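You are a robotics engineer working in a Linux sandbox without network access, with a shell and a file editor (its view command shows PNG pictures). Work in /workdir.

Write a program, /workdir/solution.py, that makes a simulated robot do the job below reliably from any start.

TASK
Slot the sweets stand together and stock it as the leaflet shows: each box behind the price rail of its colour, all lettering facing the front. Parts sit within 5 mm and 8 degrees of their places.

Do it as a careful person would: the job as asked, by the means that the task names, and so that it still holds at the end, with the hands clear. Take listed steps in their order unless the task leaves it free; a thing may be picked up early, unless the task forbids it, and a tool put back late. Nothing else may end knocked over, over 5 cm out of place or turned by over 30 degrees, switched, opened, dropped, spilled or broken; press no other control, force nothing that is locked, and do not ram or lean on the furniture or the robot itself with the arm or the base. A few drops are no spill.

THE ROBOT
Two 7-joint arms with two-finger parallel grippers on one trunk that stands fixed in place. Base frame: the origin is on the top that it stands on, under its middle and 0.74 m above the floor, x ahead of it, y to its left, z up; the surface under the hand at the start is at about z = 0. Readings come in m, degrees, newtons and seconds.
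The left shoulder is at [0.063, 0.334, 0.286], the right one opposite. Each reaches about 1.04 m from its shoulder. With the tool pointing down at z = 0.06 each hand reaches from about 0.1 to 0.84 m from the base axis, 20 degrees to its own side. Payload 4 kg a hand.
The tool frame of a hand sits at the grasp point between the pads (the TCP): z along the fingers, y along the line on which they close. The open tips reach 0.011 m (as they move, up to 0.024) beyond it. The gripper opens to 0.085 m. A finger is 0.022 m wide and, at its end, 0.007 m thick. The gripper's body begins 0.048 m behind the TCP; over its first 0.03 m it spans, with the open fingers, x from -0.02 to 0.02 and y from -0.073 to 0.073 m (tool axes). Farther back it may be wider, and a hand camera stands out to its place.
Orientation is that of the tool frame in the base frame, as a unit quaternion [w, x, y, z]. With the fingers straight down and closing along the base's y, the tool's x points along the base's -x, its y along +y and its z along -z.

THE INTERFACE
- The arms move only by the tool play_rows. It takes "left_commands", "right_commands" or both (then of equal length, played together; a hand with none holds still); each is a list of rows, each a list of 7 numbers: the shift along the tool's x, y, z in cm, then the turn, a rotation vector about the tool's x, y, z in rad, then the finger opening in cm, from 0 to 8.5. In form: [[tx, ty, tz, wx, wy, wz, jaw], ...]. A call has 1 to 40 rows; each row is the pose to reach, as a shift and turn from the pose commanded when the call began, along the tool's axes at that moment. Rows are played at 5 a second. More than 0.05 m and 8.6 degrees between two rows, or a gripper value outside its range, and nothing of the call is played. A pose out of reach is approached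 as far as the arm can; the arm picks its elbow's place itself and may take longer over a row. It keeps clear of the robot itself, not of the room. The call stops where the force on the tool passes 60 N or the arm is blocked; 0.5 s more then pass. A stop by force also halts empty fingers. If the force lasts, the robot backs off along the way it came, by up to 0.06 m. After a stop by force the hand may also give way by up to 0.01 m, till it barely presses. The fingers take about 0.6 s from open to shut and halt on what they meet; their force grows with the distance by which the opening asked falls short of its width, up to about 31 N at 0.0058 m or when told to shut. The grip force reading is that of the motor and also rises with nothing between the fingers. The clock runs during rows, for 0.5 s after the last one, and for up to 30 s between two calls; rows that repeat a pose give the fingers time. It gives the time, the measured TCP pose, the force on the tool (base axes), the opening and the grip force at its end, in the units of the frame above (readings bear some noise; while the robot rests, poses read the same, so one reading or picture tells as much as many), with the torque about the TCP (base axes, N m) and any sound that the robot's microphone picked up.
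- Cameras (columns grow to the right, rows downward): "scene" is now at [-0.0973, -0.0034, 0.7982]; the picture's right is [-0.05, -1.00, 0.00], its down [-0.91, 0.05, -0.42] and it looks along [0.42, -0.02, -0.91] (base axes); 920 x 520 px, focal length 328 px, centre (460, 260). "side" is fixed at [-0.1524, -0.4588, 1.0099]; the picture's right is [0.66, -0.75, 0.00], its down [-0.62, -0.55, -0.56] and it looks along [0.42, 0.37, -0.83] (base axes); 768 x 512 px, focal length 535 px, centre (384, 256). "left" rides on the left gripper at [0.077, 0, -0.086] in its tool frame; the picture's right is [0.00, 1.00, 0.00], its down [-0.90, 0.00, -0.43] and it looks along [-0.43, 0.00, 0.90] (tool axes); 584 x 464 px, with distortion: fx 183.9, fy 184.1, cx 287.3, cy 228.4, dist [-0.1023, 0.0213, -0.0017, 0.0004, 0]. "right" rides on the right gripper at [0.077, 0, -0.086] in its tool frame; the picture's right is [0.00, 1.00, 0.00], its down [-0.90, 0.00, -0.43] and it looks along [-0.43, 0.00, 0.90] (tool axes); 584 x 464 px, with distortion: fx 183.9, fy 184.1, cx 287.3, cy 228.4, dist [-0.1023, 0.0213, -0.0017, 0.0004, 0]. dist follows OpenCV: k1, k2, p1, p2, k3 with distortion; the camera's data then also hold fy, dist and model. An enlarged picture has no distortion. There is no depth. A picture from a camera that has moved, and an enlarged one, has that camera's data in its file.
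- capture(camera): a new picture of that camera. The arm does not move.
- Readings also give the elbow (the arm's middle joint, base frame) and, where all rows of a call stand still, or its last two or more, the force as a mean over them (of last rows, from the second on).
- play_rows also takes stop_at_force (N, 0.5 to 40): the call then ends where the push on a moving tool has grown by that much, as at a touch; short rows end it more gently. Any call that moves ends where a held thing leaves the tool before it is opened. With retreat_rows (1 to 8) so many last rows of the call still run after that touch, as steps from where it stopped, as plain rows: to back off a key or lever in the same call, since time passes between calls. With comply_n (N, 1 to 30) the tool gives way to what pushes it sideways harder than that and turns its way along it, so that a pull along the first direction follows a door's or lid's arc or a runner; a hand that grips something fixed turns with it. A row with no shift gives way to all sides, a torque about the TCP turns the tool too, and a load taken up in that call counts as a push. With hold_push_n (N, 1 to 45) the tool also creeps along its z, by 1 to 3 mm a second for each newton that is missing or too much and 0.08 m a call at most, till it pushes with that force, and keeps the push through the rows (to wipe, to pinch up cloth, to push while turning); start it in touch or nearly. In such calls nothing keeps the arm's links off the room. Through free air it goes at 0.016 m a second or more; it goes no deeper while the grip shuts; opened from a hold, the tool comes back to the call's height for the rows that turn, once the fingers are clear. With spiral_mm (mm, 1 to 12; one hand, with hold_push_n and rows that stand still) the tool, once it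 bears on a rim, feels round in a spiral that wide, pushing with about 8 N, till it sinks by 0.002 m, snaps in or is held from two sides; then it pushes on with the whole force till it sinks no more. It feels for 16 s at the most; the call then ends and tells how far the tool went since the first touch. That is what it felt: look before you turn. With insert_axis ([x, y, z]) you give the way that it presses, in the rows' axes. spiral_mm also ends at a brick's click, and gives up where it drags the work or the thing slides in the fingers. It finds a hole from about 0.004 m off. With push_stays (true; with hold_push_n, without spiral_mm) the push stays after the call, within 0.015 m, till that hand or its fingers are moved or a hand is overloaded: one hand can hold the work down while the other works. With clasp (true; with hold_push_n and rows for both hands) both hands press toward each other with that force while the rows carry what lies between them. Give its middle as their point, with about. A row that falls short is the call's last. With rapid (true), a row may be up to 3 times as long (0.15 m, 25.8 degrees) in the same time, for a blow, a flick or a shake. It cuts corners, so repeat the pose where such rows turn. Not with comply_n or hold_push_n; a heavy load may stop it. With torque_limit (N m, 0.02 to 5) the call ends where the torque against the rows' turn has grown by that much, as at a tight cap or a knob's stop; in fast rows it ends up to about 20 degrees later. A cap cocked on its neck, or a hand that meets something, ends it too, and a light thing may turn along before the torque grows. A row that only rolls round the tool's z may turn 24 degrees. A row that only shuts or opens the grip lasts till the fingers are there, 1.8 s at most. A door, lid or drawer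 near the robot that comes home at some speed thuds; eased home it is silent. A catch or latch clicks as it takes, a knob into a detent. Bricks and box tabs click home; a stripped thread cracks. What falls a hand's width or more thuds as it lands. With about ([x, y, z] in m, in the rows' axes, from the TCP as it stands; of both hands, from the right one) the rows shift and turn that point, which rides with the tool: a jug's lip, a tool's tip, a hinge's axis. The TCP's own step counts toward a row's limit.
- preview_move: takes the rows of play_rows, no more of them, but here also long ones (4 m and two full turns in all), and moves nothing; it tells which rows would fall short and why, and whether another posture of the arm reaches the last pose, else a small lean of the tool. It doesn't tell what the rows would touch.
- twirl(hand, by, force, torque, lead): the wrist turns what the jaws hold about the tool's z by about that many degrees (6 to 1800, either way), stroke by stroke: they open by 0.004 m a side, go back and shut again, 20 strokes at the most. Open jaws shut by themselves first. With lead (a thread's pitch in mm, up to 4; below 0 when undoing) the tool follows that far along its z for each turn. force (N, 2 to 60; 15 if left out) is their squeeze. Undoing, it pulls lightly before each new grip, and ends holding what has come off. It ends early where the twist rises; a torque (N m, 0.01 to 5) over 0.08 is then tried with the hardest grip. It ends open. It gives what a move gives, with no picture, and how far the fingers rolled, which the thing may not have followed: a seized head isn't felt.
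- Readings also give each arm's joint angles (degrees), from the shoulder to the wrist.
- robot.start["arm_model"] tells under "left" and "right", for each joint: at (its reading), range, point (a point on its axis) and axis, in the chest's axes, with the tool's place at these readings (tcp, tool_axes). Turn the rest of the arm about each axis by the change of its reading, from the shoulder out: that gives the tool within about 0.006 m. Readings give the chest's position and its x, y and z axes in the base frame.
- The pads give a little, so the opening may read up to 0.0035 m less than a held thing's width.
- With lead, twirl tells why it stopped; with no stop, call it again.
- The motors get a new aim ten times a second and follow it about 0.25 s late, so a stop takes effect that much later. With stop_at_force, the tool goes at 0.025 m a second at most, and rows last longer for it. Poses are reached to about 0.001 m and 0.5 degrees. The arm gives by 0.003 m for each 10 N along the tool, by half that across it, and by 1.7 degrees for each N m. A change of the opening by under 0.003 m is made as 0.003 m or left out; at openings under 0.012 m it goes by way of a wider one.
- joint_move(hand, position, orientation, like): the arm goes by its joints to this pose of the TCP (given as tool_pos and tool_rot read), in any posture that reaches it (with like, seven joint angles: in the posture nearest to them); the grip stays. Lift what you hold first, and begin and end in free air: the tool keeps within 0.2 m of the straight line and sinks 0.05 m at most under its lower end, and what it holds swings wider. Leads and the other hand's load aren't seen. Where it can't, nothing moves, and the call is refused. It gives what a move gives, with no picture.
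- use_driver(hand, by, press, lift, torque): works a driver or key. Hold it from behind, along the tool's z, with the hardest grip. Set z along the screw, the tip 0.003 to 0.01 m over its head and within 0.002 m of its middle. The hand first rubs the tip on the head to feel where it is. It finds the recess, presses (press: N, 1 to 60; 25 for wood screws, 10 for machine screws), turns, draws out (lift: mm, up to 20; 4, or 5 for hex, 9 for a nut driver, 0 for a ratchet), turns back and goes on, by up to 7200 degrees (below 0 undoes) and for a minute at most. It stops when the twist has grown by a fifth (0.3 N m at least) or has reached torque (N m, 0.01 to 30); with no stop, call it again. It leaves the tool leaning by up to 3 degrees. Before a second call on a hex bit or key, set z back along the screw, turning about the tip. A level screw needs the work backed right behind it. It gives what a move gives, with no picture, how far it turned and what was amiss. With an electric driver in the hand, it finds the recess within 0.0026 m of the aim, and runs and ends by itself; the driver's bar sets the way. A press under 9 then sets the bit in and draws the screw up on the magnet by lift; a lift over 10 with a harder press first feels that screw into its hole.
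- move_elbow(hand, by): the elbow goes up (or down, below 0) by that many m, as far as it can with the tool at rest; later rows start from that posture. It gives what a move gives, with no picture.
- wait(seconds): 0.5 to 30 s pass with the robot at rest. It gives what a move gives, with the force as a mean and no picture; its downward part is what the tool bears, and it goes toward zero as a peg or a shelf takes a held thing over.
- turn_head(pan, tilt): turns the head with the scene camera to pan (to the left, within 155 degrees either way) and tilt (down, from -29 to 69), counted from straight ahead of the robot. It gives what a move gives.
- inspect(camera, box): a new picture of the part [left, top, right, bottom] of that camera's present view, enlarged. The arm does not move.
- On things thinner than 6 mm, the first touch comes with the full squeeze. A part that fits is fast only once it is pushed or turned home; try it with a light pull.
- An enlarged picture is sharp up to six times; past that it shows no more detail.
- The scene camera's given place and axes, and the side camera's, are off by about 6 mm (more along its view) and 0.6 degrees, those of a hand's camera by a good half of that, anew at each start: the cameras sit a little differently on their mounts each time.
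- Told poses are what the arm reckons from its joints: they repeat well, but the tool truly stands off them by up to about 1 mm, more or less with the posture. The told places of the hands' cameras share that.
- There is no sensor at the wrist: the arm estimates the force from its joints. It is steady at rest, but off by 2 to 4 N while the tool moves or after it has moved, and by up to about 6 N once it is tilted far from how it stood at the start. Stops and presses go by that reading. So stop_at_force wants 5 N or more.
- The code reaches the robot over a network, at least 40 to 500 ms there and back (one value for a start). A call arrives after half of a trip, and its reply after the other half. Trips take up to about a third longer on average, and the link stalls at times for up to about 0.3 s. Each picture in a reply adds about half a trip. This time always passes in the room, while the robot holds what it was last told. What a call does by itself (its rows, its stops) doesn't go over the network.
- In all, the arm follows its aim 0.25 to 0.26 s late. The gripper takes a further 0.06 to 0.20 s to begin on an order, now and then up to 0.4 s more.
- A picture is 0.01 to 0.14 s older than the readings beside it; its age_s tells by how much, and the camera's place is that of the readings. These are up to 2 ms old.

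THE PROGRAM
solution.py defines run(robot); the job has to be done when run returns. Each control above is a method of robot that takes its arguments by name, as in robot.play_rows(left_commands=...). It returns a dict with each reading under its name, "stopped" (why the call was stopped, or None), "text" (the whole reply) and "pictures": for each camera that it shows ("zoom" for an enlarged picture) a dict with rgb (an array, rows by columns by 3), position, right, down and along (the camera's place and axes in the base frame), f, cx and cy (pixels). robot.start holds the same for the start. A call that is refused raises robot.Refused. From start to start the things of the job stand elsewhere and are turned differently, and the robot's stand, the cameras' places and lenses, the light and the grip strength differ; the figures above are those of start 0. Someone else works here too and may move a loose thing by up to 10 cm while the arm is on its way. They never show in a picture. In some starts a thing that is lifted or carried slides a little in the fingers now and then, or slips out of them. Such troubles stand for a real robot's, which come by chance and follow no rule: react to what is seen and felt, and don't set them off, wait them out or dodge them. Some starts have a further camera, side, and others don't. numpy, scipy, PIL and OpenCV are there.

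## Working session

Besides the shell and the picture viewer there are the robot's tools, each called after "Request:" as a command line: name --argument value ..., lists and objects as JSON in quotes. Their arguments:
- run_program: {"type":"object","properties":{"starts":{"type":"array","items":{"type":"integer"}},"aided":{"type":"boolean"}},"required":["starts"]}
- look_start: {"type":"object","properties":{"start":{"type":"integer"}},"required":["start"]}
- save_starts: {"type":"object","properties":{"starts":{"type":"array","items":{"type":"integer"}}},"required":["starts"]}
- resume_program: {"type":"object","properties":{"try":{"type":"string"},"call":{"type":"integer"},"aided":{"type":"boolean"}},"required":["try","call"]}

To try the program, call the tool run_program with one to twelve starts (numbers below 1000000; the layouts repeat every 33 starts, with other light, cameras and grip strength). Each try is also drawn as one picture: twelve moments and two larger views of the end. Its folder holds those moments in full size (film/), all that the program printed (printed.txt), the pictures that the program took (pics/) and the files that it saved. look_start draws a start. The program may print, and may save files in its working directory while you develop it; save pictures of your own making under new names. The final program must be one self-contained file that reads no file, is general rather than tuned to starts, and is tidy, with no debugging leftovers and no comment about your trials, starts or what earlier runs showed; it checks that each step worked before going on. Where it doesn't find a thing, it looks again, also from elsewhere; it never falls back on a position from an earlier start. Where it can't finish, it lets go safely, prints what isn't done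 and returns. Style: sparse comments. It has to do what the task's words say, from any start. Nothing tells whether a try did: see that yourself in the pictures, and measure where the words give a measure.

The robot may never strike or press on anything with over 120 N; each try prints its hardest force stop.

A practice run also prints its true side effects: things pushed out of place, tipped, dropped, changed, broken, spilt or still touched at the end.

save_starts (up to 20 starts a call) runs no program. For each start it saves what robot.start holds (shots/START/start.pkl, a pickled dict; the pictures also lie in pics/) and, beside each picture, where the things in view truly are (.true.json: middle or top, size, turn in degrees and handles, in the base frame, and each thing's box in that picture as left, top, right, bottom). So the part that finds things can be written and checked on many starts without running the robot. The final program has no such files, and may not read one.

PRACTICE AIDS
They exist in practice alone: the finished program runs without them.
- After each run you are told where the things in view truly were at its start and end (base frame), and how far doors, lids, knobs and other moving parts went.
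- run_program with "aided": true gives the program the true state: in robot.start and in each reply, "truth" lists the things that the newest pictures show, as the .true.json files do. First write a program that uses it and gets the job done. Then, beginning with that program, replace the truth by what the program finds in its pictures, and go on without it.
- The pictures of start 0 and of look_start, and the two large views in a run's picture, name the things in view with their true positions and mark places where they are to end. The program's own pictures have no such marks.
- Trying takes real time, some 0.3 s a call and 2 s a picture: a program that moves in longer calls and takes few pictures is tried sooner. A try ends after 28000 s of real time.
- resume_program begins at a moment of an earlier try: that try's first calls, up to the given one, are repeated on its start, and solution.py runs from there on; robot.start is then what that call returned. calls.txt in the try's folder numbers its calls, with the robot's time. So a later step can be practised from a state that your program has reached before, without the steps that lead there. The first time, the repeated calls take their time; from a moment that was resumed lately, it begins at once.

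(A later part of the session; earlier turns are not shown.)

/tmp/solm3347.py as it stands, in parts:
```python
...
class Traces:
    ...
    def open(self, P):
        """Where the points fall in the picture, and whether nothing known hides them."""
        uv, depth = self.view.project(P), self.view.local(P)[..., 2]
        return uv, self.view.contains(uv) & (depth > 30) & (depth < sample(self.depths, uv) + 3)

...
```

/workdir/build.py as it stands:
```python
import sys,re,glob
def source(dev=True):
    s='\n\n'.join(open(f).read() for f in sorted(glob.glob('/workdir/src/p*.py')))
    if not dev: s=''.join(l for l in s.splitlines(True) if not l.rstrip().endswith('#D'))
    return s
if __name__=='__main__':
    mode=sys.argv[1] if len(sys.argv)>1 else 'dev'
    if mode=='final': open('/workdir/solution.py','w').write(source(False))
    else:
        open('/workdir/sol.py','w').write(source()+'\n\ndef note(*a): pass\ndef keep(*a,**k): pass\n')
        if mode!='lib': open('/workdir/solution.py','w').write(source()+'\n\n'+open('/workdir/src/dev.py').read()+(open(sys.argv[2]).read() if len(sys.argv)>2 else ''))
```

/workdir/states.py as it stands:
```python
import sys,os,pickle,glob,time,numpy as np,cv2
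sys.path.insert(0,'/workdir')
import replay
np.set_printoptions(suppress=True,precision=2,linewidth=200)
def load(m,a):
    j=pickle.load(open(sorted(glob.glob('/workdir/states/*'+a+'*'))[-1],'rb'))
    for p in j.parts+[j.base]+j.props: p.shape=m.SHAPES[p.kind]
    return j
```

```bash
cd /workdir; tail -c +29001 src/p5_job.py; head -c 20000 src/p6_job.py
```

```text
# ---------------------------------------------------------------- the job

# For each long part: the axis along which it lies, and how far from the middle its two ends enter.
ENDS = {'side': (X, 102.), 'rail': (Y, 85.), 'shelf': (Y, SIDE_Y), 'header': (Y, SIDE_Y), 'box': (Y, 20.)}
LEAD = 7.
DITHER = (0, 0, .8, -.8, 0, 1.5, -1.5, 0)
MEETING_SPOTS = ((350, 320), (420, 370), (330, 450), (500, 420))
PATIENCE = 90.
FAULTS = (Setback, ValueError, ArithmeticError, IndexError, cv2.error)


class Job(Bench):
    def __init__(self, robot):
        super().__init__(robot)
        self.handled, self.banned = None, set()

    # ------------------------------------------------------------ choosing what to do

    def cheapest(self, parts, choice, onward):
        arms, other = self.body.arms, self.body.other
        tolls = {arm: 3. * (other(arm).T[2, 3] < 500) for arm in arms}
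        for lean in (25, 55):
            plans = [best_plan(part, choice[part.kind], {a: self.room(a, part, other=other(a).rest(lean)) for a in arms},
                               tolls, onward, self.banned) for part in parts]
            if any(plans):
                plan = min(filter(None, plans), key=lambda p: p.cost)
                plan.rest = lean
                return plan
        return None

    def direct(self, parts, goals):
        return self.cheapest(parts, GRASPS, lambda arm, room, grasp, picks: best_place(arm, room, goals, grasp, grasp.G, picks))

    def receptions(self, giver, part, G, held, seat, ways):
        """Grasps by which the other arm can take over a part held at G and bring it to the seat, cheapest first."""
        taker, found = self.body.other(giver), []
        room = self.room(taker, part, other=giver.rest())
        for grasp in GRASPS[part.kind]:
            if ways.get((taker, grasp), True) and (gap := hands_gap(part, G, held, grasp)) > 6:
                if (taker, grasp) not in ways:
                    ways[taker, grasp] = best_place(taker, room, seat.goals(), grasp, grasp.G, [(0, taker.rest())])
                if ways[taker, grasp]:
                    found.append((grasp.cost + (14 - gap) / 2 + ways[taker, grasp].cost, grasp))
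            if len(found) > 7:
                break
        return sorted(found, key=lambda r: r[0])

    def relayed(self, part, seat):
        """A plan in which one hand takes the part anyhow and hands it to the other."""
        ways = {}

        def onward(arm, room, grasp, picks):
            found = self.receptions(arm, part, grasp.G, grasp, seat, ways)
            return Way(found[0][0] + min(c for c, _ in picks), None, 0, arm.rest()) if found else None
        return self.cheapest([part], SPARE_GRASPS, onward)

    def free_spots(self, part, lie=np.eye(4), *shunned):
        """Poses on the table where the part would be clear of everything, the roomy ones first."""
        x, y = self.base.T[:2, 3]
        spots = [T for kind, T in self.vacated if kind == part.kind and T[2, 2] > .95]
        spots += sorted((flat(px, y + dy, 0, yaw) @ lie for px in np.arange(70, x + 61, 30) for dy in np.arange(-510, 511, 30)
                         for yaw in (0, 90)), key=lambda T: norm(T[:2, 3] - (250, 0)))
        others = Solid.join([self.scenery(part), self.backdrop, MAST_PLATE, Solid.of((x - 135, x + 125, y - 135, y + 135, 0, 200)),
                             *shunned])
        posts = np.vstack([MAST[:5]] + [arm.kin.spheres(arm.q)[0, :5] for arm in self.body.arms])
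        frames = Solid.join(SHAPES[kind].solid.at(T) for kind, T in self.vacated if kind == 'shelf' and T[2, 3] > 8)
        taken = []
        for room, T in itertools.product((22, 8), spots):
            solid = part.shape.solid.at(T)
            low = solid.corners().min(0)
            if low[0] > 2 * room and solid.gap(others) > room and solid.gap_to_spheres(posts) > 16 + 2 * room \
                    and all(apart(T, other)[0] > 50 for other in taken) \
                    and (low[2] > 2 or solid.distance(self.clutter).min(initial=99) > room + 3 and solid.gap(frames) > room - 12):
                taken.append(T)
                yield T

    def aside(self, part, seat=None, *shunned):
        """A plan that sets the part down on the table; with a seat, so that it can be taken from there to that."""
        lying = part.T
        for T in itertools.islice(self.free_spots(part, np.eye(4), *shunned), 8 * (part.kind in ('box', 'shelf'))):
            plan = self.direct([part], [(T @ turn(Z, a), (0,)) for a in ((0, 180) if T[2, 3] < 2 else (0,))])
            if plan:
                part.T = plan.way.goal
                onward = seat is None or self.direct([part], seat.goals())
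                part.T = lying
                if onward:
                    return plan
        return None

    def plans(self, seat):
        """Ways toward filling the seat, the simplest first, each with the seat if it ends there."""
        way = SHAPES[seat.kind].solid.at([shift(z=h) @ seat.goal() for h in (0, 15, 30)])
        fitting = [p for p in self.loose() if seat.takes(p)]
        blocking = [p for p in self.loose() if p.solid().gap(way) < 1][:1]
        groups = [blocking] if blocking else [[p for p in fitting if p.stray], [p for p in fitting if not p.stray]]
        for parts in groups:
            parts = [p for p in parts if p in fitting]
            yield self.direct(parts, seat.goals()), seat
            for part in parts:
                yield self.aside(part, seat), None
                yield self.relayed(part, seat), seat
        wanted = Solid.join(p.solid() for p in blocking or fitting)
        for part in blocking + [p for p in self.loose() if p not in fitting and p.solid().gap(wanted) < 38]:
            yield self.aside(part, None, wanted.grown(25)), None

    def plan(self):
        empty = [seat for seat in self.seats if not seat.part]
        due = [s for s in empty if s.kind == 'rail'] if empty[0].kind == 'rail' else empty[:1]
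        for seat in due:
            for plan, end in self.plans(seat):
                if plan:
                    plan.seat = end
                    return plan
        for part, seat in itertools.product(self.loose(), due):
            if part.stray and seat.takes(part):
                self.handled = part
                self.drag(part, seat)
                break
        raise Setback(f'there is no way to bring the {empty[0].name} to its place')

    def drag(self, part, seat):
        """Draws a part that offers no hold into the open, with the shut fingertips pressed on it."""
        body, lying, began = self.body, part.T, time.process_time()
        rooms = {arm: self.room(arm, part, other=body.other(arm).rest()) for arm in body.arms}
        for move in escapes(part, rooms[body.arms[0]]):
            if time.process_time() - began > PATIENCE:
                return
            part.T = pose(move) @ lying
            useful = self.direct([part], seat.goals()) or self.relayed(part, seat)
            part.T = lying
            options = [(*way, arm) for arm in body.arms if useful for way in presses(arm, rooms[arm], part, move)]
            if options:
                _, q, T, arm = min(options, key=lambda o: o[0])
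                note('drag', part, arm.name, move, np.round(untwist(T)))  #D
                self.rest(body.other(arm))
                body.set_jaw(arm, 0)
                self.go(arm, q)
                body.move(arm, shift(z=12) @ T)
                if not body.move(arm, shift(z=-5) @ T, 3, stop_at_force=5) and (arm.T - T)[2, 3] < 6:
                    body.move(arm, pose(move) @ arm.aim, 6, hold_push_n=7)
                    note('  dragged', untwist(inv(T) @ arm.T), arm.force)  #D
                    part.T, arm.aim = pose(move) @ part.T, arm.T
                body.move(arm, shift(z=HOVER) @ arm.aim, 20)
                return

    # ------------------------------------------------------------ taking a part

    def shown(self, name, P):
        """Those of the points that the robot doesn't hide from the camera."""
        hands, arms = self.body.blockers()
        eye = self.body.camera_pose(name)[:3, 3]
        seen = ~(hands.hides(eye, P) | spheres_hide(arms, eye, P))
        return P[seen] if seen.sum() > 3 else P

    def examine(self, arm, part, spot):
        """Measures a part under the hand, and its neighbours."""
        body = self.body
        near = [p for p in self.loose() if p is not part and p.solid().gap(part.solid(), 70.) < 70]
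        view = body.look(arm.name, self.shown(arm.name, np.vstack([apply(part.T, part.shape.points), patch(spot, 70, 70)])))
        found = self.track(part, view)
        self.follow([view], near)
        keep('pick', view, [part] + near, None, self)  #D
        if not found:
            self.lose(part)
        if self.lacking():
            raise Setback('a part is not where it was')

    def fetch(self):
        body = self.body
        for _ in range(8):
            plan = self.plan()
            arm, part, grasp = plan.arm, plan.part, plan.grasp
            note('plan', plan.seat.name if plan.seat else 'ASIDE %s' % untwist(plan.way.goal), arm.name, 'cost %.1f' % plan.cost, 'at', np.round(untwist(part.T)), 'G', np.round(grasp.G[:3, 3]), np.round(grasp.G[:3, 2], 2), np.round(grasp.G[:3, 0], 1), grasp.width, plan.opening, plan.way.lean, plan.rest, 'RELAY' * (plan.way.goal is None))  #D
            self.rest(body.other(arm), plan.rest)
            body.set_jaw(arm, plan.opening)
            self.go(arm, plan.pick)
            expected = part.T
            self.examine(arm, part, (part.T @ grasp.G)[:3, 3])
            moved, turned = apart(expected, part.T)
            if moved > 20 or turned > 15 or pick_gap(self.room(arm, part), part, grasp, plan.opening) < 1.5:
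                continue
            if not body.reaches(arm, part.T @ grasp.G):
                note('  out of reach')  #D
                self.banned.add((arm, grasp))
                continue
            self.handled, lying, up = part, part.T, upward(part, grasp)
            self.seize(arm, part, grasp, up)
            self.vacated.append((part.kind, lying))
            if not body.play(arm, [pose(h * up) @ arm.aim for h in (3, 9, 18, 32, 48, HOVER)]):
                raise Setback(f'the {part} does not come up')
            return plan
        raise Setback('there is no hold on the next part')

    def grip(self, arm, part, grasp):
        self.body.set_jaw(arm, grasp.width - 3.2 if part.kind == 'box' else 0)
        return -min(1.6 if part.kind == 'box' else 3.6, grasp.width / 2) < arm.width - grasp.width < 2 + grasp.askew / 6

    def seize(self, arm, part, grasp, up):
        """Comes down on the part, against the direction up, and closes the fingers on it."""
        body, T, opening = self.body, part.T @ grasp.G, arm.jaw
        body.move(arm, pose(48 * up) @ T)
        there = any(body.move(arm, T, 5., stop_at_force=9) or (arm.T - T)[:3, 3] @ up < 3 for _ in range(2))
        if not there or not self.grip(arm, part, grasp):
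            note('  missed', there, arm.width, untwist(inv(T) @ arm.T))  #D
            self.banned.add((arm, grasp))
            body.set_jaw(arm, opening)
            body.move(arm, pose(HOVER * up) @ T)
            raise Setback(f'the fingers did not get hold of the {part}')
        note('  gripped', round(arm.width, 1), arm.force, untwist(inv(T) @ arm.T))  #D
        arm.held, arm.held_width, arm.grasp = part, arm.width, grasp
        arm.grip = twist(untwist(inv(arm.T) @ T) * (1, 0, 1, 0, 1, 0)) @ inv(grasp.G)

    def let_go(self, arm):
        """Opens a little first, so that a thin part that is flicked falls back upright."""
        body, grasp, part = self.body, arm.grasp, arm.held
        arm.held = None
        if part.kind == 'side':
            body.play(arm, [arm.aim] * 4, jaw=12.5)
        body.set_jaw(arm, grasp.release)
        body.play(arm, [shift(z=h) @ arm.aim for h in (6, 18, 38, HOVER)])

    def set_down(self, arm, way):
        part, T = arm.held, way.goal @ inv(arm.grip)
        self.go(arm, arm.kin.solve(shift(z=HOVER) @ T, way.posture)[0][0])
        self.body.move(arm, shift(z=25) @ T, 20)
        self.body.move(arm, shift(z=-2) @ T, 4, stop_at_force=7)
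        self.let_go(arm)
        part.T = way.goal

    def put_away(self, arm):
        """Sets down what the hand holds, where such a part lay or else on the free table."""
        part = arm.held
        self.rest(self.body.other(arm))
        lie = turn(Y, 180) @ arm.grip
        lie = shift(z=-part.shape.solid.at(lie).corners()[:, 2].min()) @ lie
        others = Solid.join(p.solid() for p in [self.base] + self.parts if p is not part)
        former = [T for kind, T in self.vacated[::-1] if kind == part.kind and part.shape.solid.at(T).gap(others) > 1]
        for least in (1., -4.):
            for T in itertools.chain(former, self.free_spots(part, lie)):
                goals = [(T @ flip, (0,)) for flip in part.shape.flips[:1 if part.kind == 'side' else 4]]
                way = best_place(arm, self.room(arm), goals, arm.grasp, inv(arm.grip), [(0, arm.q)], least)
                if way:
                    return self.set_down(arm, way)
        raise Setback(f'there is no place to put the {part} down')

    # ------------------------------------------------------------ passing a part from hand to hand

    def meet(self, giver, D):
        """Brings the hands together so that the free one stands back from the pose D of the giver's tool frame."""
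        taker, options = self.body.other(giver), []
        room = self.room(giver, other=taker.rest())
        facing = aligning(unit(apply(D, WRIST) - WRIST), unit(taker.kin.points[1] - giver.kin.points[1]))
        for (toll, (x, z)), angle in itertools.product(enumerate(MEETING_SPOTS), range(0, 360, 30)):
            A = shift(x, max(0, self.right_limit + 590), z) @ turn(Y, angle) @ facing @ pose(-D[:3, 3] / 2)
            for first, a in sorted(stances(giver, room, A, 0 * Z, giver.width), key=lambda s: s[0])[:1]:
                if sweep_gaps(giver, room, a[None]).min() > 28:
                    rest = self.room(taker, other=a)
                    options += [(toll + first + second + travel(giver.q, a) / 2, a, b)
                                for second, b in stances(taker, rest, A @ D, -2 * (A @ D)[:3, 2], taker.jaw)
                                if sweep_gaps(taker, rest, b[None]).min() > 10]
        if options:
            _, a, b = min(options, key=lambda o: o[0])
            note('  meet', len(options), round(_, 1), np.round(a), np.round(b))  #D
            self.rest(taker)
            self.go(giver, a)
            self.go(taker, b)
        return bool(options)

    def regard(self, giver):
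        """Measures a held part with the cameras of both hands."""
        part = giver.held
        P = part.shape.solid.grown(22).at(part.T).corners()
        views = [self.body.look(arm.name, P) for arm in (giver, self.body.other(giver))]
        self.body.check_hold(giver)
        eye, pinch, askew, results = views[0].T, giver.T @ shift(z=15), giver.grasp.askew, []
        across = max(np.vstack([part.T[:3, :3].T, -part.T[:3, :3].T]), key=lambda axis: axis @ pinch[:3, 1])
        squared = pinch @ aligning(across @ pinch[:3, :3], Y) @ inv(pinch) @ part.T
        for start, flip in itertools.product([part.T] + [squared] * bool(askew), part.shape.flips[:1 + 3 * (part.kind == 'shelf')]):
            part.T, views[0].T = start @ flip, eye
            play = Freedom([part], (3, .6 + askew / 24, 3, 1.5 + askew / 3, 4, 1), pinch)
            self.fit(views, [part], play, (12, 2, 10, 3 + askew / 2, 14, 2), .85, (1.5, .9, .5), (2., 1.2))
            mismatch = Freedom([views[0], part], (1.5, 1.5, 1.5, .3, .3, .3), giver.T)
            for reaches in ((2., 1.2), (1., .7)):
                refine(self.outlines(views, [part]), [play, mismatch], reaches)
            results.append((part.T, *agreement(self.outlines(views, [part])), views[0].T))
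            note('  regard', play.v, mismatch.v, np.round([agreement(self.outlines([v], [part])) for v in views], 2).ravel())  #D
        part.T, share, _, views[0].T = max(results, key=merit)
        for v in views: keep('regard', v, [part], None, self)  #D
        if share < .4:
            raise Setback(f'the {part} is not in the hand as it should be')
        orient(part, views, self.scenery(part), part.T)
        giver.grip = inv(giver.T) @ part.T

    def hand_over(self, giver, seat):
        """Passes the part to the other hand, which takes it so that it can put it in the seat."""
        body, taker, part, ways = self.body, self.body.other(giver), giver.held, {}
        if part.kind == 'rail' and any(self.meet(giver, shift(z=60) @ turn(axis, 180)) for axis in (X, Y)):
            self.regard(giver)
        for _ in range(3):
            self.rest(taker)
            for _, grasp in self.receptions(giver, part, inv(giver.grip), giver.grasp, seat, ways):
                body.set_jaw(taker, grasp.openings[0])
                if (taker, grasp) not in self.banned and self.meet(giver, giver.grip @ grasp.G):
                    break
            else:
                break
            note('  taking', np.round(grasp.G[:3, 3]), np.round(grasp.G[:3, 2], 2), np.round(grasp.G[:3, 0], 1), grasp.width)  #D
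            expected = part.T @ grasp.G
            self.regard(giver)
            T = part.T @ grasp.G
            if max(apart(expected, T)) < 25 and hands_gap(part, inv(giver.grip), giver.grasp, grasp) > 3 \
                    and body.reaches(taker, T):
                self.seize(taker, part, grasp, -T[:3, 2])
                giver.held = None
                body.set_jaw(giver, giver.grasp.release)
                body.play(giver, [giver.aim @ shift(z=-h) for h in (6, 18, 38, HOVER, 90)])
                self.rest(giver)
                return taker
        raise Setback(f'the {part} cannot be passed to the {taker.name} hand')

    # ------------------------------------------------------------ measuring at the stand

    def witness(self, arm, P, top):
        """A second view of the points, from the head or else from the other hand."""
        scenery = self.scenery(arm.held).grown(-1)
        hands, arms = self.body.blockers()

        def worth(name):
            T = self.body.camera_pose(name)
            inside = unit(apply(inv(T), P))[:, 2] > .65
            return np.mean(inside & ~Solid.join([hands, scenery]).hides(T[:3, 3], P) & ~spheres_hide(arms, T[:3, 3], P))
        view, mate = self.stand_view(top), self.body.other(arm).name
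        views = [view] if self.anchor(view) else []
        if (not views or worth('scene') < .5 * worth(mate)) and worth(mate) > .15:
            view = self.body.look(mate, np.vstack([P, self.base.solid().corners()]))
            share, amount = self.register(view, (4, 4, 4, .3, .3, .4))
            note('  witness', mate, np.round((worth(mate), worth('scene'), share, amount), 2))  #D
            views += [view] * bool(share > .55 and amount > 30)
        return views

    def sight(self, arm, seat, part):
        """Measures the part, held or let go, together with the stand; gives the share of its outline that is found."""
        self.level()
        own = apply(part.T, part.shape.points)
        around = apply(seat.goal(), part.shape.solid.grown(14).corners())
        near = np.vstack([apply(s.part.T, s.part.shape.points) for s in seat.supports])
        view = self.body.look(arm.name, self.shown(arm.name, np.vstack([own, around, near])))
        hidden = near[~view.shows(near, Solid.of())]
        subject = hidden if len(seat.supports) == 2 and arm.held and len(hidden) else own
        others = []
        for second in (part.kind != 'box', True):
            if second and not others:
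                others = self.witness(arm, subject, own[:, 2].max() if part.kind == 'header' else 120)
            whole = Freedom(self.stand() + others, (2, 2, 1.5, .15, .15, .3), self.base.T)
            share = self.fit([view], self.steady(), whole, (4, 
```

```bash
cd /workdir; tail -c +20001 src/p6_job.py; cat src/p9_run.py src/dev.py droptest.py
```

```text
4, 2.5, .2, .2, .6), .7, (1.5, .8))[0]
            if share > .5 or others:
                break
        if share < .5 and not others:
            raise Setback('the stand is not where it was')
        views = [view] + others
        freedoms = [whole] + [Freedom([v], (3, 3, 3, .2, .2, .2)) for v in others]
        firm = [p for p in self.stand() if p.kind in ('base', 'side', 'shelf') and p is not part]
        for p in firm[1:]:
            freedoms.append(Freedom([p], np.add(PLAY[p.kind], (0, 0, .15, .05, .05, 0))))
            if p.kind == 'side' and len(seat.supports) == 2:
                self.fit(views, [p], freedoms[-1], (0, 0, 0, 4.5, 0, 0), .8, (1.5, .9, .5), ())
                freedoms[-1].v[:] = 0
        if arm.held:
            play = Freedom([part], (3, .4, 3, .2, 2.5, .2), arm.T @ shift(z=12))
            self.fit(views, [part], play, (4, 1, 5, .4, 3, .4), .9, (1.5, .9, .5), (1.5, 1.))
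            self.fit(views, [part], play, (14, 1, 24, .4, 14, .4), .7, (1.5, .9, .5), (1.5, 1.))
        else:
            play = Freedom([part], np.add(PLAY[part.kind], (.6, .6, .6, .6, .6, .3)))
            self.fit(views, [part], play, 2 * play.sigma + (0, 0, seat.depth, 2, 2, 0), .8, (1.5, .9, .5), (1.5, 1.))
        found = play.v.copy()  #D
        play.v *= .3
        for reaches in ((1.5, 1.), (.7, .5)):
            refine(self.outlines(views, firm + [part]), freedoms + [play], reaches)
        if arm.held:
            arm.grip = inv(arm.T) @ part.T
        note('  sight whole', whole.v, 'play', play.v + .7 * found, 'leans', np.array([p.seat.error(p.T)[3] for p in firm if p.kind == 'side']), 'spare %.1f' % seat.spare(), 'error', seat.error(part.T))  #D
        for v in views: keep('sight', v, firm + [part], (*agreement(self.outlines([v], [part])), *agreement(self.outlines([v], firm))), self)  #D
        return agreement(self.outlines(views, [part]))[0]

    # ------------------------------------------------------------ putting a part in its place

    def align(self, arm, target, point):
        """Brings a point of the held part over its target by the arm's readings, coming from above each time."""
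        for _ in range(3):
            off = apply(target, point) - apply(arm.held.T, point)
            note('    align', off)  #D
            if abs(off[1]) < .45 and abs(off[0]) < .8:
                return
            aim = pose(off * (.8, .8, 0)) @ arm.aim
            self.body.play(arm, [shift(z=h) @ aim for h in (2, 2, 1, 0)])

    def offer(self, arm, seat, lean, dither):
        """Lowers the part into its seat, one end ahead of the other; tells how high it has stayed."""
        body, part = self.body, arm.held
        goal = seat.nearest(part.T)
        axis, half = ENDS[part.kind]
        on_tabs, hand = len(seat.supports) == 2, inv(arm.grip)
        axis = axis * (np.sign(hand[:3, 0 if on_tabs else 3] @ axis) or 1)
        across = np.cross(Z, axis)
        slope = 0 if part.kind == 'box' else np.degrees(LEAD / 2 / half)

        def at(height, slide=0., tilt=0., aside=0.):
            end = pose(half * axis)
            return (goal @ pose(slide * axis + aside * across + height * Z) @ turn(Y, -lean)
                    @ end @ turn(across, tilt) @ inv(end))
        first, second = (seat.spare() / 2, dither - seat.spare() / 2) if on_tabs else (-2., 1.) if slope else (0., 0.)
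        entry = at(seat.depth + 3, first, slope)
        above = shift(z=max(0., (part.T - entry)[2, 3])) @ entry
        body.play(arm, body.line(arm.aim, above @ hand, 20) + body.line(above @ hand, shift(z=3) @ entry @ hand, 15)
                  + [shift(z=h) @ entry @ hand for h in (1.5, 0)])
        if on_tabs:
            self.align(arm, entry, half * axis)
        trim = pose((arm.aim - entry @ hand)[:3, 3] * (on_tabs, on_tabs, 0))
        heights = np.linspace(seat.depth + 2, seat.depth - LEAD / 2, 6 if on_tabs else 13)
        sway = (0 if on_tabs else 1.) * np.exp(.5j * np.pi * np.arange(len(heights)))
        sway[-1] = 0
        body.play(arm, [trim @ at(h, first + s.real * (not slope), slope, s.imag + dither * (not on_tabs)) @ hand
                        for h, s in zip(heights, sway)])
        lag = (arm.T - arm.aim)[2, 3]
        note('    entered', seat.error(part.T), 'lag %.1f' % lag, arm.force)  #D
        if lag > 2 and arm.force[2] > 5:
            return seat.depth
        way = [at(heights[-1], second, slope)] * 2 + [at(heights[-1] - k * .3, second, slope * (1 - k / 5)) for k in range(1, 6)]
        way = (way if slope else []) + [at(h, 0) for h in np.arange(heights[-1] - 3, 0, -2.)] + [at(-.8)]
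        if not body.play(arm, [trim @ T @ hand for T in way], stop_at_force=12) \
                and 2 < seat.error(part.T)[2] < seat.depth - 5:
            body.move(arm, trim @ at(-.8) @ hand, 1.5, stop_at_force=16)
        note('    pushed', seat.error(part.T), arm.force)  #D
        return seat.error(part.T)[2]

    def straighten(self, arm, seat, part, held_at):
        """Takes a leaning side between the fingers once more."""
        for _ in range(3):
            if abs(seat.error(part.T)[3]) < 1.2:
                return
            self.body.set_jaw(arm, 36)
            self.body.move(arm, shift(z=2) @ held_at, 5, stop_at_force=8)
            self.grip(arm, part, arm.grasp)
            arm.held, arm.grip = part, inv(held_at) @ seat.goal()
            self.let_go(arm)
            part.T = seat.goal()
            self.sight(arm, seat, part)

    def deliver(self, arm, seat):
        """Brings the held part over its seat and measures it there; gives the arm that then holds it and the lean."""
        part = arm.held
        for _ in range(4):
            way = next(filter(None, (best_place(arm, self.room(arm), seat.goals(), arm.grasp, inv(arm.grip), [(0, arm.q)], least)
                                     for least in (2.5, .5))), None)
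            if not way:
                arm = self.hand_over(arm, seat)
                continue
            hover = way.goal @ shift(-18 * (part.kind == 'shelf'), 0, HOVER) @ turn(Y, -way.lean) @ inv(arm.grip)
            self.go(arm, arm.kin.solve(hover, way.posture)[0][0])
            if self.sight(arm, seat, part) < .35:
                raise Setback(f'the {part} is not in the hand as it should be')
            goal = seat.nearest(way.goal)
            moved, turned = apart(goal, way.goal)
            gap = place_gap(self.room(arm), goal @ turn(Y, -way.lean) @ inv(arm.grip), arm.grasp)
            note('  deliver', np.round((moved, turned, gap, way.lean), 1))  #D
            if moved < 15 and turned < 5 and gap > 0:
                return arm, way.lean
        raise Setback(f'the {part} does not get to its place')

    def place(self, arm, seat):
        body, part = self.body, arm.held
        arm, lean = self.deliver(arm, seat)
        for dither in DITHER:
            high = self.offer(arm, seat, lean, dither)
            if high < 2.2:
                break
            body.move(arm, shift(z=seat.depth + 16 - seat.error(part.T)[2]) @ arm.aim, 8)
            self.sight(arm, seat, part)
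        else:
            raise Setback(f'the {seat.name} does not go in')
        held_at = arm.aim
        self.let_go(arm)
        part.T, part.seat = seat.nearest(part.T), seat
        share = self.sight(arm, seat, part)
        if part.kind == 'side':
            self.straighten(arm, seat, part, held_at)
        note('PLACED', seat.name, seat.error(part.T), round(share, 2))  #D
        if share < .3 or not seat.holds(part.T):
            raise Setback(f'the {seat.name} does not sit in its place')
        seat.part = part

    # ------------------------------------------------------------ the whole job

    def recover(self):
        """Frees the hands and finds out afresh how things stand."""
        body = self.body
        for arm in body.arms:
            if arm.held:
                self.put_away(arm)
            elif arm.grasp and arm.jaw < arm.grasp.width:
                body.set_jaw(arm, arm.grasp.release)
                body.move(arm, shift(z=raised(arm, self.room(arm, self.handled), arm.q)[:4][-1][0]) @ arm.aim, 25)
        if self.handled:
            self.lose(self.handled)
            self.handled = None
        self.find_stand()
        for _ in range(3):
            for kind, colour in self.lacking():
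                part = self.seek(kind, colour)
                for seat in self.seats:
                    if seat.ready() and seat.takes(part) and seat.holds(part.T):
                        part.seat, seat.part = seat, part
            self.audit()
            if not self.lacking():
                return

    def advance(self):
        plan = self.fetch()
        if plan.seat:
            self.place(plan.arm, plan.seat)
        else:
            self.set_down(plan.arm, plan.way)
        self.handled = None
        if plan.seat and plan.part.stray or not self.undone():
            self.audit()

    def undone(self):
        return [seat.name for seat in self.seats if not seat.part] if self.seats else ['whole stand']

    def work(self):
        """Fills seat after seat; gives up when many tries in a row bring it no further."""
        tries, fewest, trouble = 0, np.inf, None
        while tries < 10:
            try:
                if not self.seats:
                    self.survey()
                elif trouble or self.lacking():
                    self.recover()
                elif self.undone():
                    self.advance()
                else:
                    return None
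                trouble = None
            except FAULTS as fault:
                note('SETBACK', fault if isinstance(fault, Setback) else traceback.format_exc())  #D
                trouble = fault
            tries += bool(trouble) or .25
            if self.seats and len(self.undone()) < fewest:
                tries, fewest, self.banned = 0, len(self.undone()), set()
        return trouble

    def finish(self):
        for arm in self.body.arms:
            with suppress(*FAULTS):
                if arm.held:
                    self.put_away(arm)
        for arm in self.body.arms:
            with suppress(*FAULTS):
                self.rest(arm)
def run(robot):
    job = Job(robot)
    trouble = job.work()
    job.finish()
    if job.undone():
        print(f'Not done: {", ".join(job.undone())}.', f'Last trouble: {trouble}.' if trouble else '')
    else:
        print('The stand is assembled and stocked.')
import pickle, time, traceback, sys, base64, zlib, io
np.set_printoptions(suppress=True, precision=2, linewidth=220)
_LOG = open('log.txt', 'w'); _N = [0, 0, 0.]; _T0 = time.time()
def note(*a):
    print('[%d %.0fs %.0fs]' % (_N[0], _N[2], time.time() - _T0), *a, file=_LOG, flush=True)
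def keep(tag, view, parts, info=None, job=None):
    im = np.clip(view.rgb[..., ::-1] * 105, 0, 255).astype(np.uint8)
    for p in parts:
        o = Outline(view, p, job.scenery(p) if job else Solid.of())
        if not len(o.points): continue
        off, clear = o.match(1.); near = (abs(off) < max(1., .7 * view.scale(p.centre()))) & (clear > .25)
        for uv, k in zip(view.project(o.world()), near):
            cv2.circle(im, tuple(np.int32(uv * 16)), 16, (255, 255, 0) if k else (255, 0, 255), -1, cv2.LINE_AA, 4)
    _N[1] += 1
    cv2.imwrite('k%03d_%03d_%s.jpg' % (_N[1], _N[0], tag.replace(' ', '_')), im)
    if isinstance(info, list) and info and isinstance(info[0], tuple) and isinstance(info[0][0], Part): info = [np.round(r[1:], 2) for r in info]
    note('keep', _N[1], tag, np.round(info, 2) if isinstance(info, tuple) else info)
class _Rec:
    def __init__(s, robot):
        s.r = robot; s.start = robot.start; s.Refused = robot.Refused; s.f = open('replies.pkl', 'wb'); s.dump('start', {}, s.start)
    def dump(s, name, k, r):
        r = dict(r)
        if 'pictures' in r: r['pictures'] = {c: {a: b for a, b in p.items() if a != 'rgb'} for c, p in r['pictures'].items()}
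        pickle.dump((name, k, r), s.f); s.f.flush()
    def __getattr__(s, name):
        def f(**k):
            try: r = getattr(s.r, name)(**k)
            except s.Refused as e:
                note('REFUSED', name, e); s.dump(name, k, {'refused': str(e)}); raise
            _N[0] += 1; _N[2] = r.get('t', _N[2]); s.dump(name, k, r)
            if r.get('stopped'): note('  stop:', name, r['stopped'][:150])
            t = r.get('text', '')
            if 'sound' in t or 'heard' in t: note('  text:', [l for l in t.splitlines() if 'sound' in l or 'heard' in l])
            return r
        return f
_run = run
def run(robot):
    try: _run(_Rec(robot))
    except BaseException:
        note(traceback.format_exc()); print(traceback.format_exc()[-600:])
    note('end'); print('sim %.0f s, real %.0f s, cpu %.0f' % (_N[2], time.time() - _T0, time.process_time()))


_start = Job.deliver
_rng, _done = [None], set()
def _deliver(self, arm, seat):
    i = self.seats.index(seat)
    if _rng[0] is None:
        _rng[0] = np.random.default_rng(int(abs(self.body.robot.start['right_tool_pos'][0]) * 1e4) + SEED)
        _rng.append([int(_rng[0].choice(c)) for c in CHOICES])
    rng = _rng[0]
    if i in _rng[1] and i not in _done:
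        _done.add(i)
        way = best_place(arm, self.room(arm), seat.goals(), arm.grasp, inv(arm.grip), [(0, arm.q)], .5)
        f = float(np.clip(rng.uniform(*SPAN), 0, 1))
        if way and f > 0:
            rise, postures, sink = route(arm, self.room(arm), way.posture)
            a = arm.kin.solve(shift(z=rise) @ arm.T, arm.q)[0][0]
            Q = np.vstack([np.linspace(arm.q, a, 1 + int(rise / 25))] + [np.linspace(p, q, 2 + int(abs(p - q).max() / 4)) for p, q in zip([a] + postures, postures)])
            self.go(arm, Q[int(f * (len(Q) - 1))])
        note('TEST drop', arm.held, round(f, 2), np.round(arm.held.centre()))
        jaw = arm.jaw
        self.body.play(arm, [shift(*(rng.normal(size=2) * 8), 5) @ arm.aim], jaw=arm.width + 5)
        self.body.set_jaw(arm, jaw)
    return _start(self, arm, seat)
Job.deliver = _deliver
```

```bash
cd /workdir; ps aux | grep -E "cases_make" | grep -v grep | awk '{print $2, $10, $11,$12,$13,$14,$15,$16,$17}'; ls states | tr '\n' ' '; echo; cat t_plans.py; cat ctest.py; cat fk.sh
```

```text
3198 0:00 timeout 900 python3 cases_make.py runs/015_start70 old/sol015.py 449
3249 0:00 xargs -P1 -L1 bash -c timeout 500
3252 0:00 bash -c timeout 500 python3 cases_make.py runs/015_start$0
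3253 0:00 timeout 500 python3 cases_make.py runs/015_start76 old/sol015.py 700
015_start70_061.pkl 015_start70_167.pkl 015_start70_241.pkl 015_start70_267.pkl 015_start70_290.pkl 015_start70_316.pkl 015_start70_380.pkl 015_start70_400.pkl 015_start70_420.pkl 015_start70_445.pkl 015_start76_060.pkl 015_start76_141.pkl 015_start76_233.pkl 015_start76_248.pkl 015_start76_274.pkl 015_start76_300.pkl 015_start76_407.pkl 015_start76_476.pkl 015_start76_683.pkl 015_start78_086.pkl 015_start78_135.pkl 015_start78_227.pkl 015_start78_338.pkl 015_start78_379.pkl 015_start78_447.pkl 015_start78_601.pkl 015_start83_059.pkl 015_start83_179.pkl 015_start83_229.pkl 015_start83_337.pkl 015_start83_339.pkl 015_start83_341.pkl 015_start83_343.pkl 
from states import *
os.chdir('/tmp'); m=replay.module(False)
class Moved(BaseException): pass
def nomove(*a,**k): raise Moved
m.Bench.rest=nomove
L=[]; m.note=lambda *a: L.append(a)
for a in sys.argv[1:]:
  for f in sorted(glob.glob('/workdir/states/*'+a+'*')):
    j=load(m,os.path.basename(f)); t=time.time(); L.clear()
    for p in j.loose():
        if p.stray:
            lv=list(m.resting(p,j.scenery(p)))
            if lv and p.kind!='shelf': p.T=lv[0]
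    try: p=j.plan(); r='%s %s %s cost %.1f w %.0f askew %d %s'%(p.part,p.arm.name,p.seat and p.seat.name,p.cost,p.grasp.width,p.grasp.askew,'RELAY'*(p.way.goal is None))
    except Moved: r=str(L[-1][:4])
    except m.Setback as e: r=str(e)
    print(os.path.basename(f)[4:-4],[str(p) for p in j.loose() if p.stray],r,'%.0fs'%(time.time()-t),flush=True)
"""python3 ctest.py repeats patterns..."""
from cases import *
os.chdir('/tmp'); m=replay.module(False); np.set_printoptions(suppress=True,precision=2,linewidth=200)
found=[]
po=m.pick_out
def spy(*a,**k):
    r=po(*a,**k); found.append(r); return r
m.pick_out=spy
for a in sys.argv[2:]:
    f=sorted(glob.glob('/workdir/cases/*'+a+'*'))[-1]; j,st,vs=load(m,f); out=[]; t=time.time()
    for i in range(int(sys.argv[1])):
        found.clear(); r=j.discover(st['kind'],st['colour'],vs,st['P'],st['likely'],.48)
        good=[x for x in found if x[0] is r]; other=max([x[1] for x in found if r is None or m.norm(x[0].centre()-r.centre())>25],default=0)
        out.append(('%s %s %.2f'%(str(np.round(r.centre()).astype(int)).replace('  ',' '),str(np.round(r.T[2,:3],1)).replace('  ',' '),good[0][1]) if r else 'none')+' (%.2f)'%other)
    print(a,st['kind'],'%.0fs'%((time.time()-t)/int(sys.argv[1])),' | '.join(out),flush=True)
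#!/bin/bash
# fk.sh < lines of arguments
export OMP_NUM_THREADS=1
xargs -P2 -I{} bash -c 'o=$(timeout 400 python3 fake.py {} 2>&1); d=out/$(echo {} | tr " " _ | tr -d :); echo "$o" | grep -vE "^The stand|^sim" | cut -c1-170 | tr "\n" "|" | sed "s/RESULT//; s/  SIM //g; s/[][,\x27]//g; s/  */ /g"; echo " $(echo "$o" | grep -oE "cpu [0-9]+") $(grep -c SETBACK $d/log.txt)sb $(grep -c taking $d/log.txt)ho $(grep -c ASIDE $d/log.txt)as"'
```

```bash
cd /workdir; pkill -f "xargs -P1"; pkill -f cases_make; sleep 1; export OMP_NUM_THREADS=1; (timeout 500 python3 t_plans.py 70_445 70_4 &  timeout 500 python3 t_plans.py 78_601 76_683; wait) 2>&1 | cut -c1-250
```

```text
start70_445 ['blue rail'] ('drag', <solm.Part object at 0x7fc3b8f449f0>, 'left', array([-30.64, -25.71,   0.  ])) 5s
start70_400 ['blue rail'] blue rail left blue rail cost 16.3 w 26 askew 0 RELAY 1s
start70_420 ['blue rail'] blue rail left blue rail cost 13.9 w 26 askew 0 RELAY 1s
start70_445 ['blue rail'] ('drag', <solm.Part object at 0x7fc3b8f4f7d0>, 'left', array([-40.,   0.,   0.])) 4s
start78_601 ['blue rail'] there is no way to bring the blue rail to its place 114s
start76_683 ['blue rail'] there is no way to bring the blue rail to its place 121s
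```

```bash
cd /workdir; ls shots | head -30 | tr '\n' ' '; f=$(ls shots/0/pics/*scene.true.json); python3 - <<EOF
import json
d=json.load(open("$f"))
print(type(d), d.keys() if isinstance(d,dict) else len(d))
t=d if isinstance(d,list) else d[list(d)[0]]
print(json.dumps(d)[:1800])
EOF
ls runs/011_start33; cat runs/011_start33/printed.txt | head
```

```text
0 1 10 11 12 13 14 15 16 17 18 19 2 3 4 5 6 7 8 9 <class 'dict'> dict_keys(['time_s', 'things'])
{"time_s": 0.0, "things": [{"name": "stepped side", "centre": [0.318, -0.362, 0.106], "size": [0.204, 0.008, 0.2], "yaw": -91.0, "tilt": 0, "foot_top_z": [0.006, 0.206], "box": [539, 212, 627, 238]}, {"name": "stepped side", "centre": [0.362, -0.363, 0.106], "size": [0.204, 0.008, 0.2], "yaw": -91.0, "tilt": 0, "foot_top_z": [0.006, 0.206], "box": [537, 193, 622, 224]}, {"name": "white shelf", "centre": [0.218, 0.293, 0.018], "size": [0.22, 0.056, 0.012], "yaw": -77.0, "tilt": 0, "foot_top_z": [0.012, 0.024], "box": [285, 259, 376, 302]}, {"name": "red price rail", "centre": [0.186, -0.361, 0.023], "size": [0.17, 0.004, 0.026], "yaw": -91.0, "tilt": 0, "foot_top_z": [0.01, 0.036], "box": [554, 275, 619, 282]}, {"name": "toffee box", "centre": [0.196, -0.012, 0.028], "size": [0.04, 0.03, 0.056], "yaw": -63.0, "tilt": 0, "foot_top_z": [0.0, 0.056], "box": [441, 268, 461, 293]}, {"name": "toffee box", "centre": [0.111, -0.183, 0.028], "size": [0.04, 0.03, 0.056], "yaw": 90.0, "tilt": 0, "foot_top_z": [0.0, 0.056], "box": [512, 301, 534, 319]}, {"name": "toffee box", "centre": [0.093, 0.033, 0.028], "size": [0.04, 0.03, 0.056], "yaw": -108.0, "tilt": 0, "foot_top_z": [0.0, 0.056], "box": [424, 311, 444, 331]}, {"name": "white shelf", "centre": [0.305, 0.283, 0.018], "size": [0.22, 0.056, 0.012], "yaw": 96.0, "tilt": 0, "foot_top_z":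 [0.012, 0.024], "box": [294, 233, 381, 265]}, {"name": "green price rail", "centre": [0.23, -0.361, 0.023], "size": [0.17, 0.004, 0.026], "yaw": -91.0, "tilt": 0, "foot_top_z": [0.01, 0.036], "box": [551, 260, 618, 266]}, {"name": "mint box", "centre": [0.201, -0.134, 0.028], "size": [0.04, 0.03, 0.056], "yaw": -83.0, "tilt": 0, "foot_top_z": [0.0, 0.056], "box": [489, 266, 510, 287]}, {"name": "mint box", "centre": [0.197, 0.131, 0.028], "size"
calls.txt
film.png
k001_005_base.jpg
k002_007_calibration.jpg
k003_009_calibration.jpg
k004_011_calibration.jpg
k005_016_calibration.jpg
k006_018_calibration.jpg
k007_020_calibration.jpg
k008_026_stock.jpg
k009_026_stock.jpg
k010_026_stock.jpg
k011_026_stock.jpg
k012_029_pick.jpg
k013_039_sight.jpg
k014_039_sight.jpg
k015_048_sight.jpg
k016_048_sight.jpg
k017_048_sight.jpg
k018_057_sight.jpg
k019_057_sight.jpg
k020_057_sight.jpg
k021_061_pick.jpg
k022_069_sight.jpg
k023_069_sight.jpg
k024_077_sight.jpg
k025_077_sight.jpg
k026_082_pick.jpg
k027_091_sight.jpg
k028_091_sight.jpg
k029_099_sight.jpg
k030_099_sight.jpg
k031_103_pick.jpg
k032_113_sight.jpg
k033_113_sight.jpg
k034_121_sight.jpg
k035_121_sight.jpg
k036_125_pick.jpg
k037_135_sight.jpg
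k038_135_sight.jpg
k039_142_sight.jpg
k040_142_sight.jpg
k041_147_pick.jpg
k042_156_sight.jpg
k043_156_sight.jpg
k044_163_sight.jpg
k045_163_sight.jpg
k046_168_pick.jpg
k047_177_sight.jpg
k048_177_sight.jpg
k049_184_sight.jpg
k050_184_sight.jpg
k051_189_pick.jpg
k052_197_sight.jpg
k053_197_sight.jpg
k054_204_sight.jpg
k055_204_sight.jpg
k056_207_pick.jpg
k057_215_sight.jpg
k058_215_sight.jpg
k059_222_sight.jpg
k060_222_sight.jpg
k061_225_pick.jpg
k062_234_sight.jpg
k063_240_sight.jpg
k064_244_pick.jpg
k065_253_sight.jpg
k066_259_sight.jpg
k067_263_pick.jpg
k068_281_pick.jpg
k069_290_sight.jpg
k070_296_sight.jpg
k071_300_pick.jpg
k072_308_sight.jpg
k073_314_sight.jpg
k074_319_pick.jpg
k075_327_sight.jpg
k076_333_sight.jpg
k077_337_pick.jpg
k078_345_sight.jpg
k079_351_sight.jpg
k080_354_pick.jpg
k081_361_sight.jpg
k082_367_sight.jpg
k083_370_pick.jpg
k084_378_sight.jpg
k085_384_sight.jpg
k086_388_pick.jpg
k087_397_sight.jpg
k088_403_sight.jpg
log.txt
printed.txt
replies.pkl
solution.py
sim 654 s, real 1535 s, cpu 44
```

```bash
cd /workdir; python3 build.py dev; printf '%s\n' "3" "2 from:6 upto:9 drop:1:rack" "5 upto:3 drop:1" "7 from:9 upto:12 drop:1" | ./fk.sh
```

```text
13 DROP blue rail rack 354. -477. 20.| 2 from:6 upto:9 drop:1:rack seated 9 of 9 picks 5 calls 112| cpu 22 1sb 1ho 0as
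13 DROP tan side right 398. -461. 4.| 5 upto:3 drop:1 seated 3 of 3 picks 5 calls 103| cpu 37 1sb 1ho 0as
 3 seated 18 of 18 picks 20 calls 409| cpu 73 0sb 0ho 2as
15 DROP blue box down 285. 202. 28.| 7 from:9 upto:12 drop:1 seated 12 of 12 picks 5 calls 105| cpu 20 1sb 1ho 0as
```

```bash
cd /workdir; python3 build.py dev; cp solution.py old/sol016.py; rm -rf old/src016; cp -r src old/src016; grep -c TEST solution.py
```

```text
0
```

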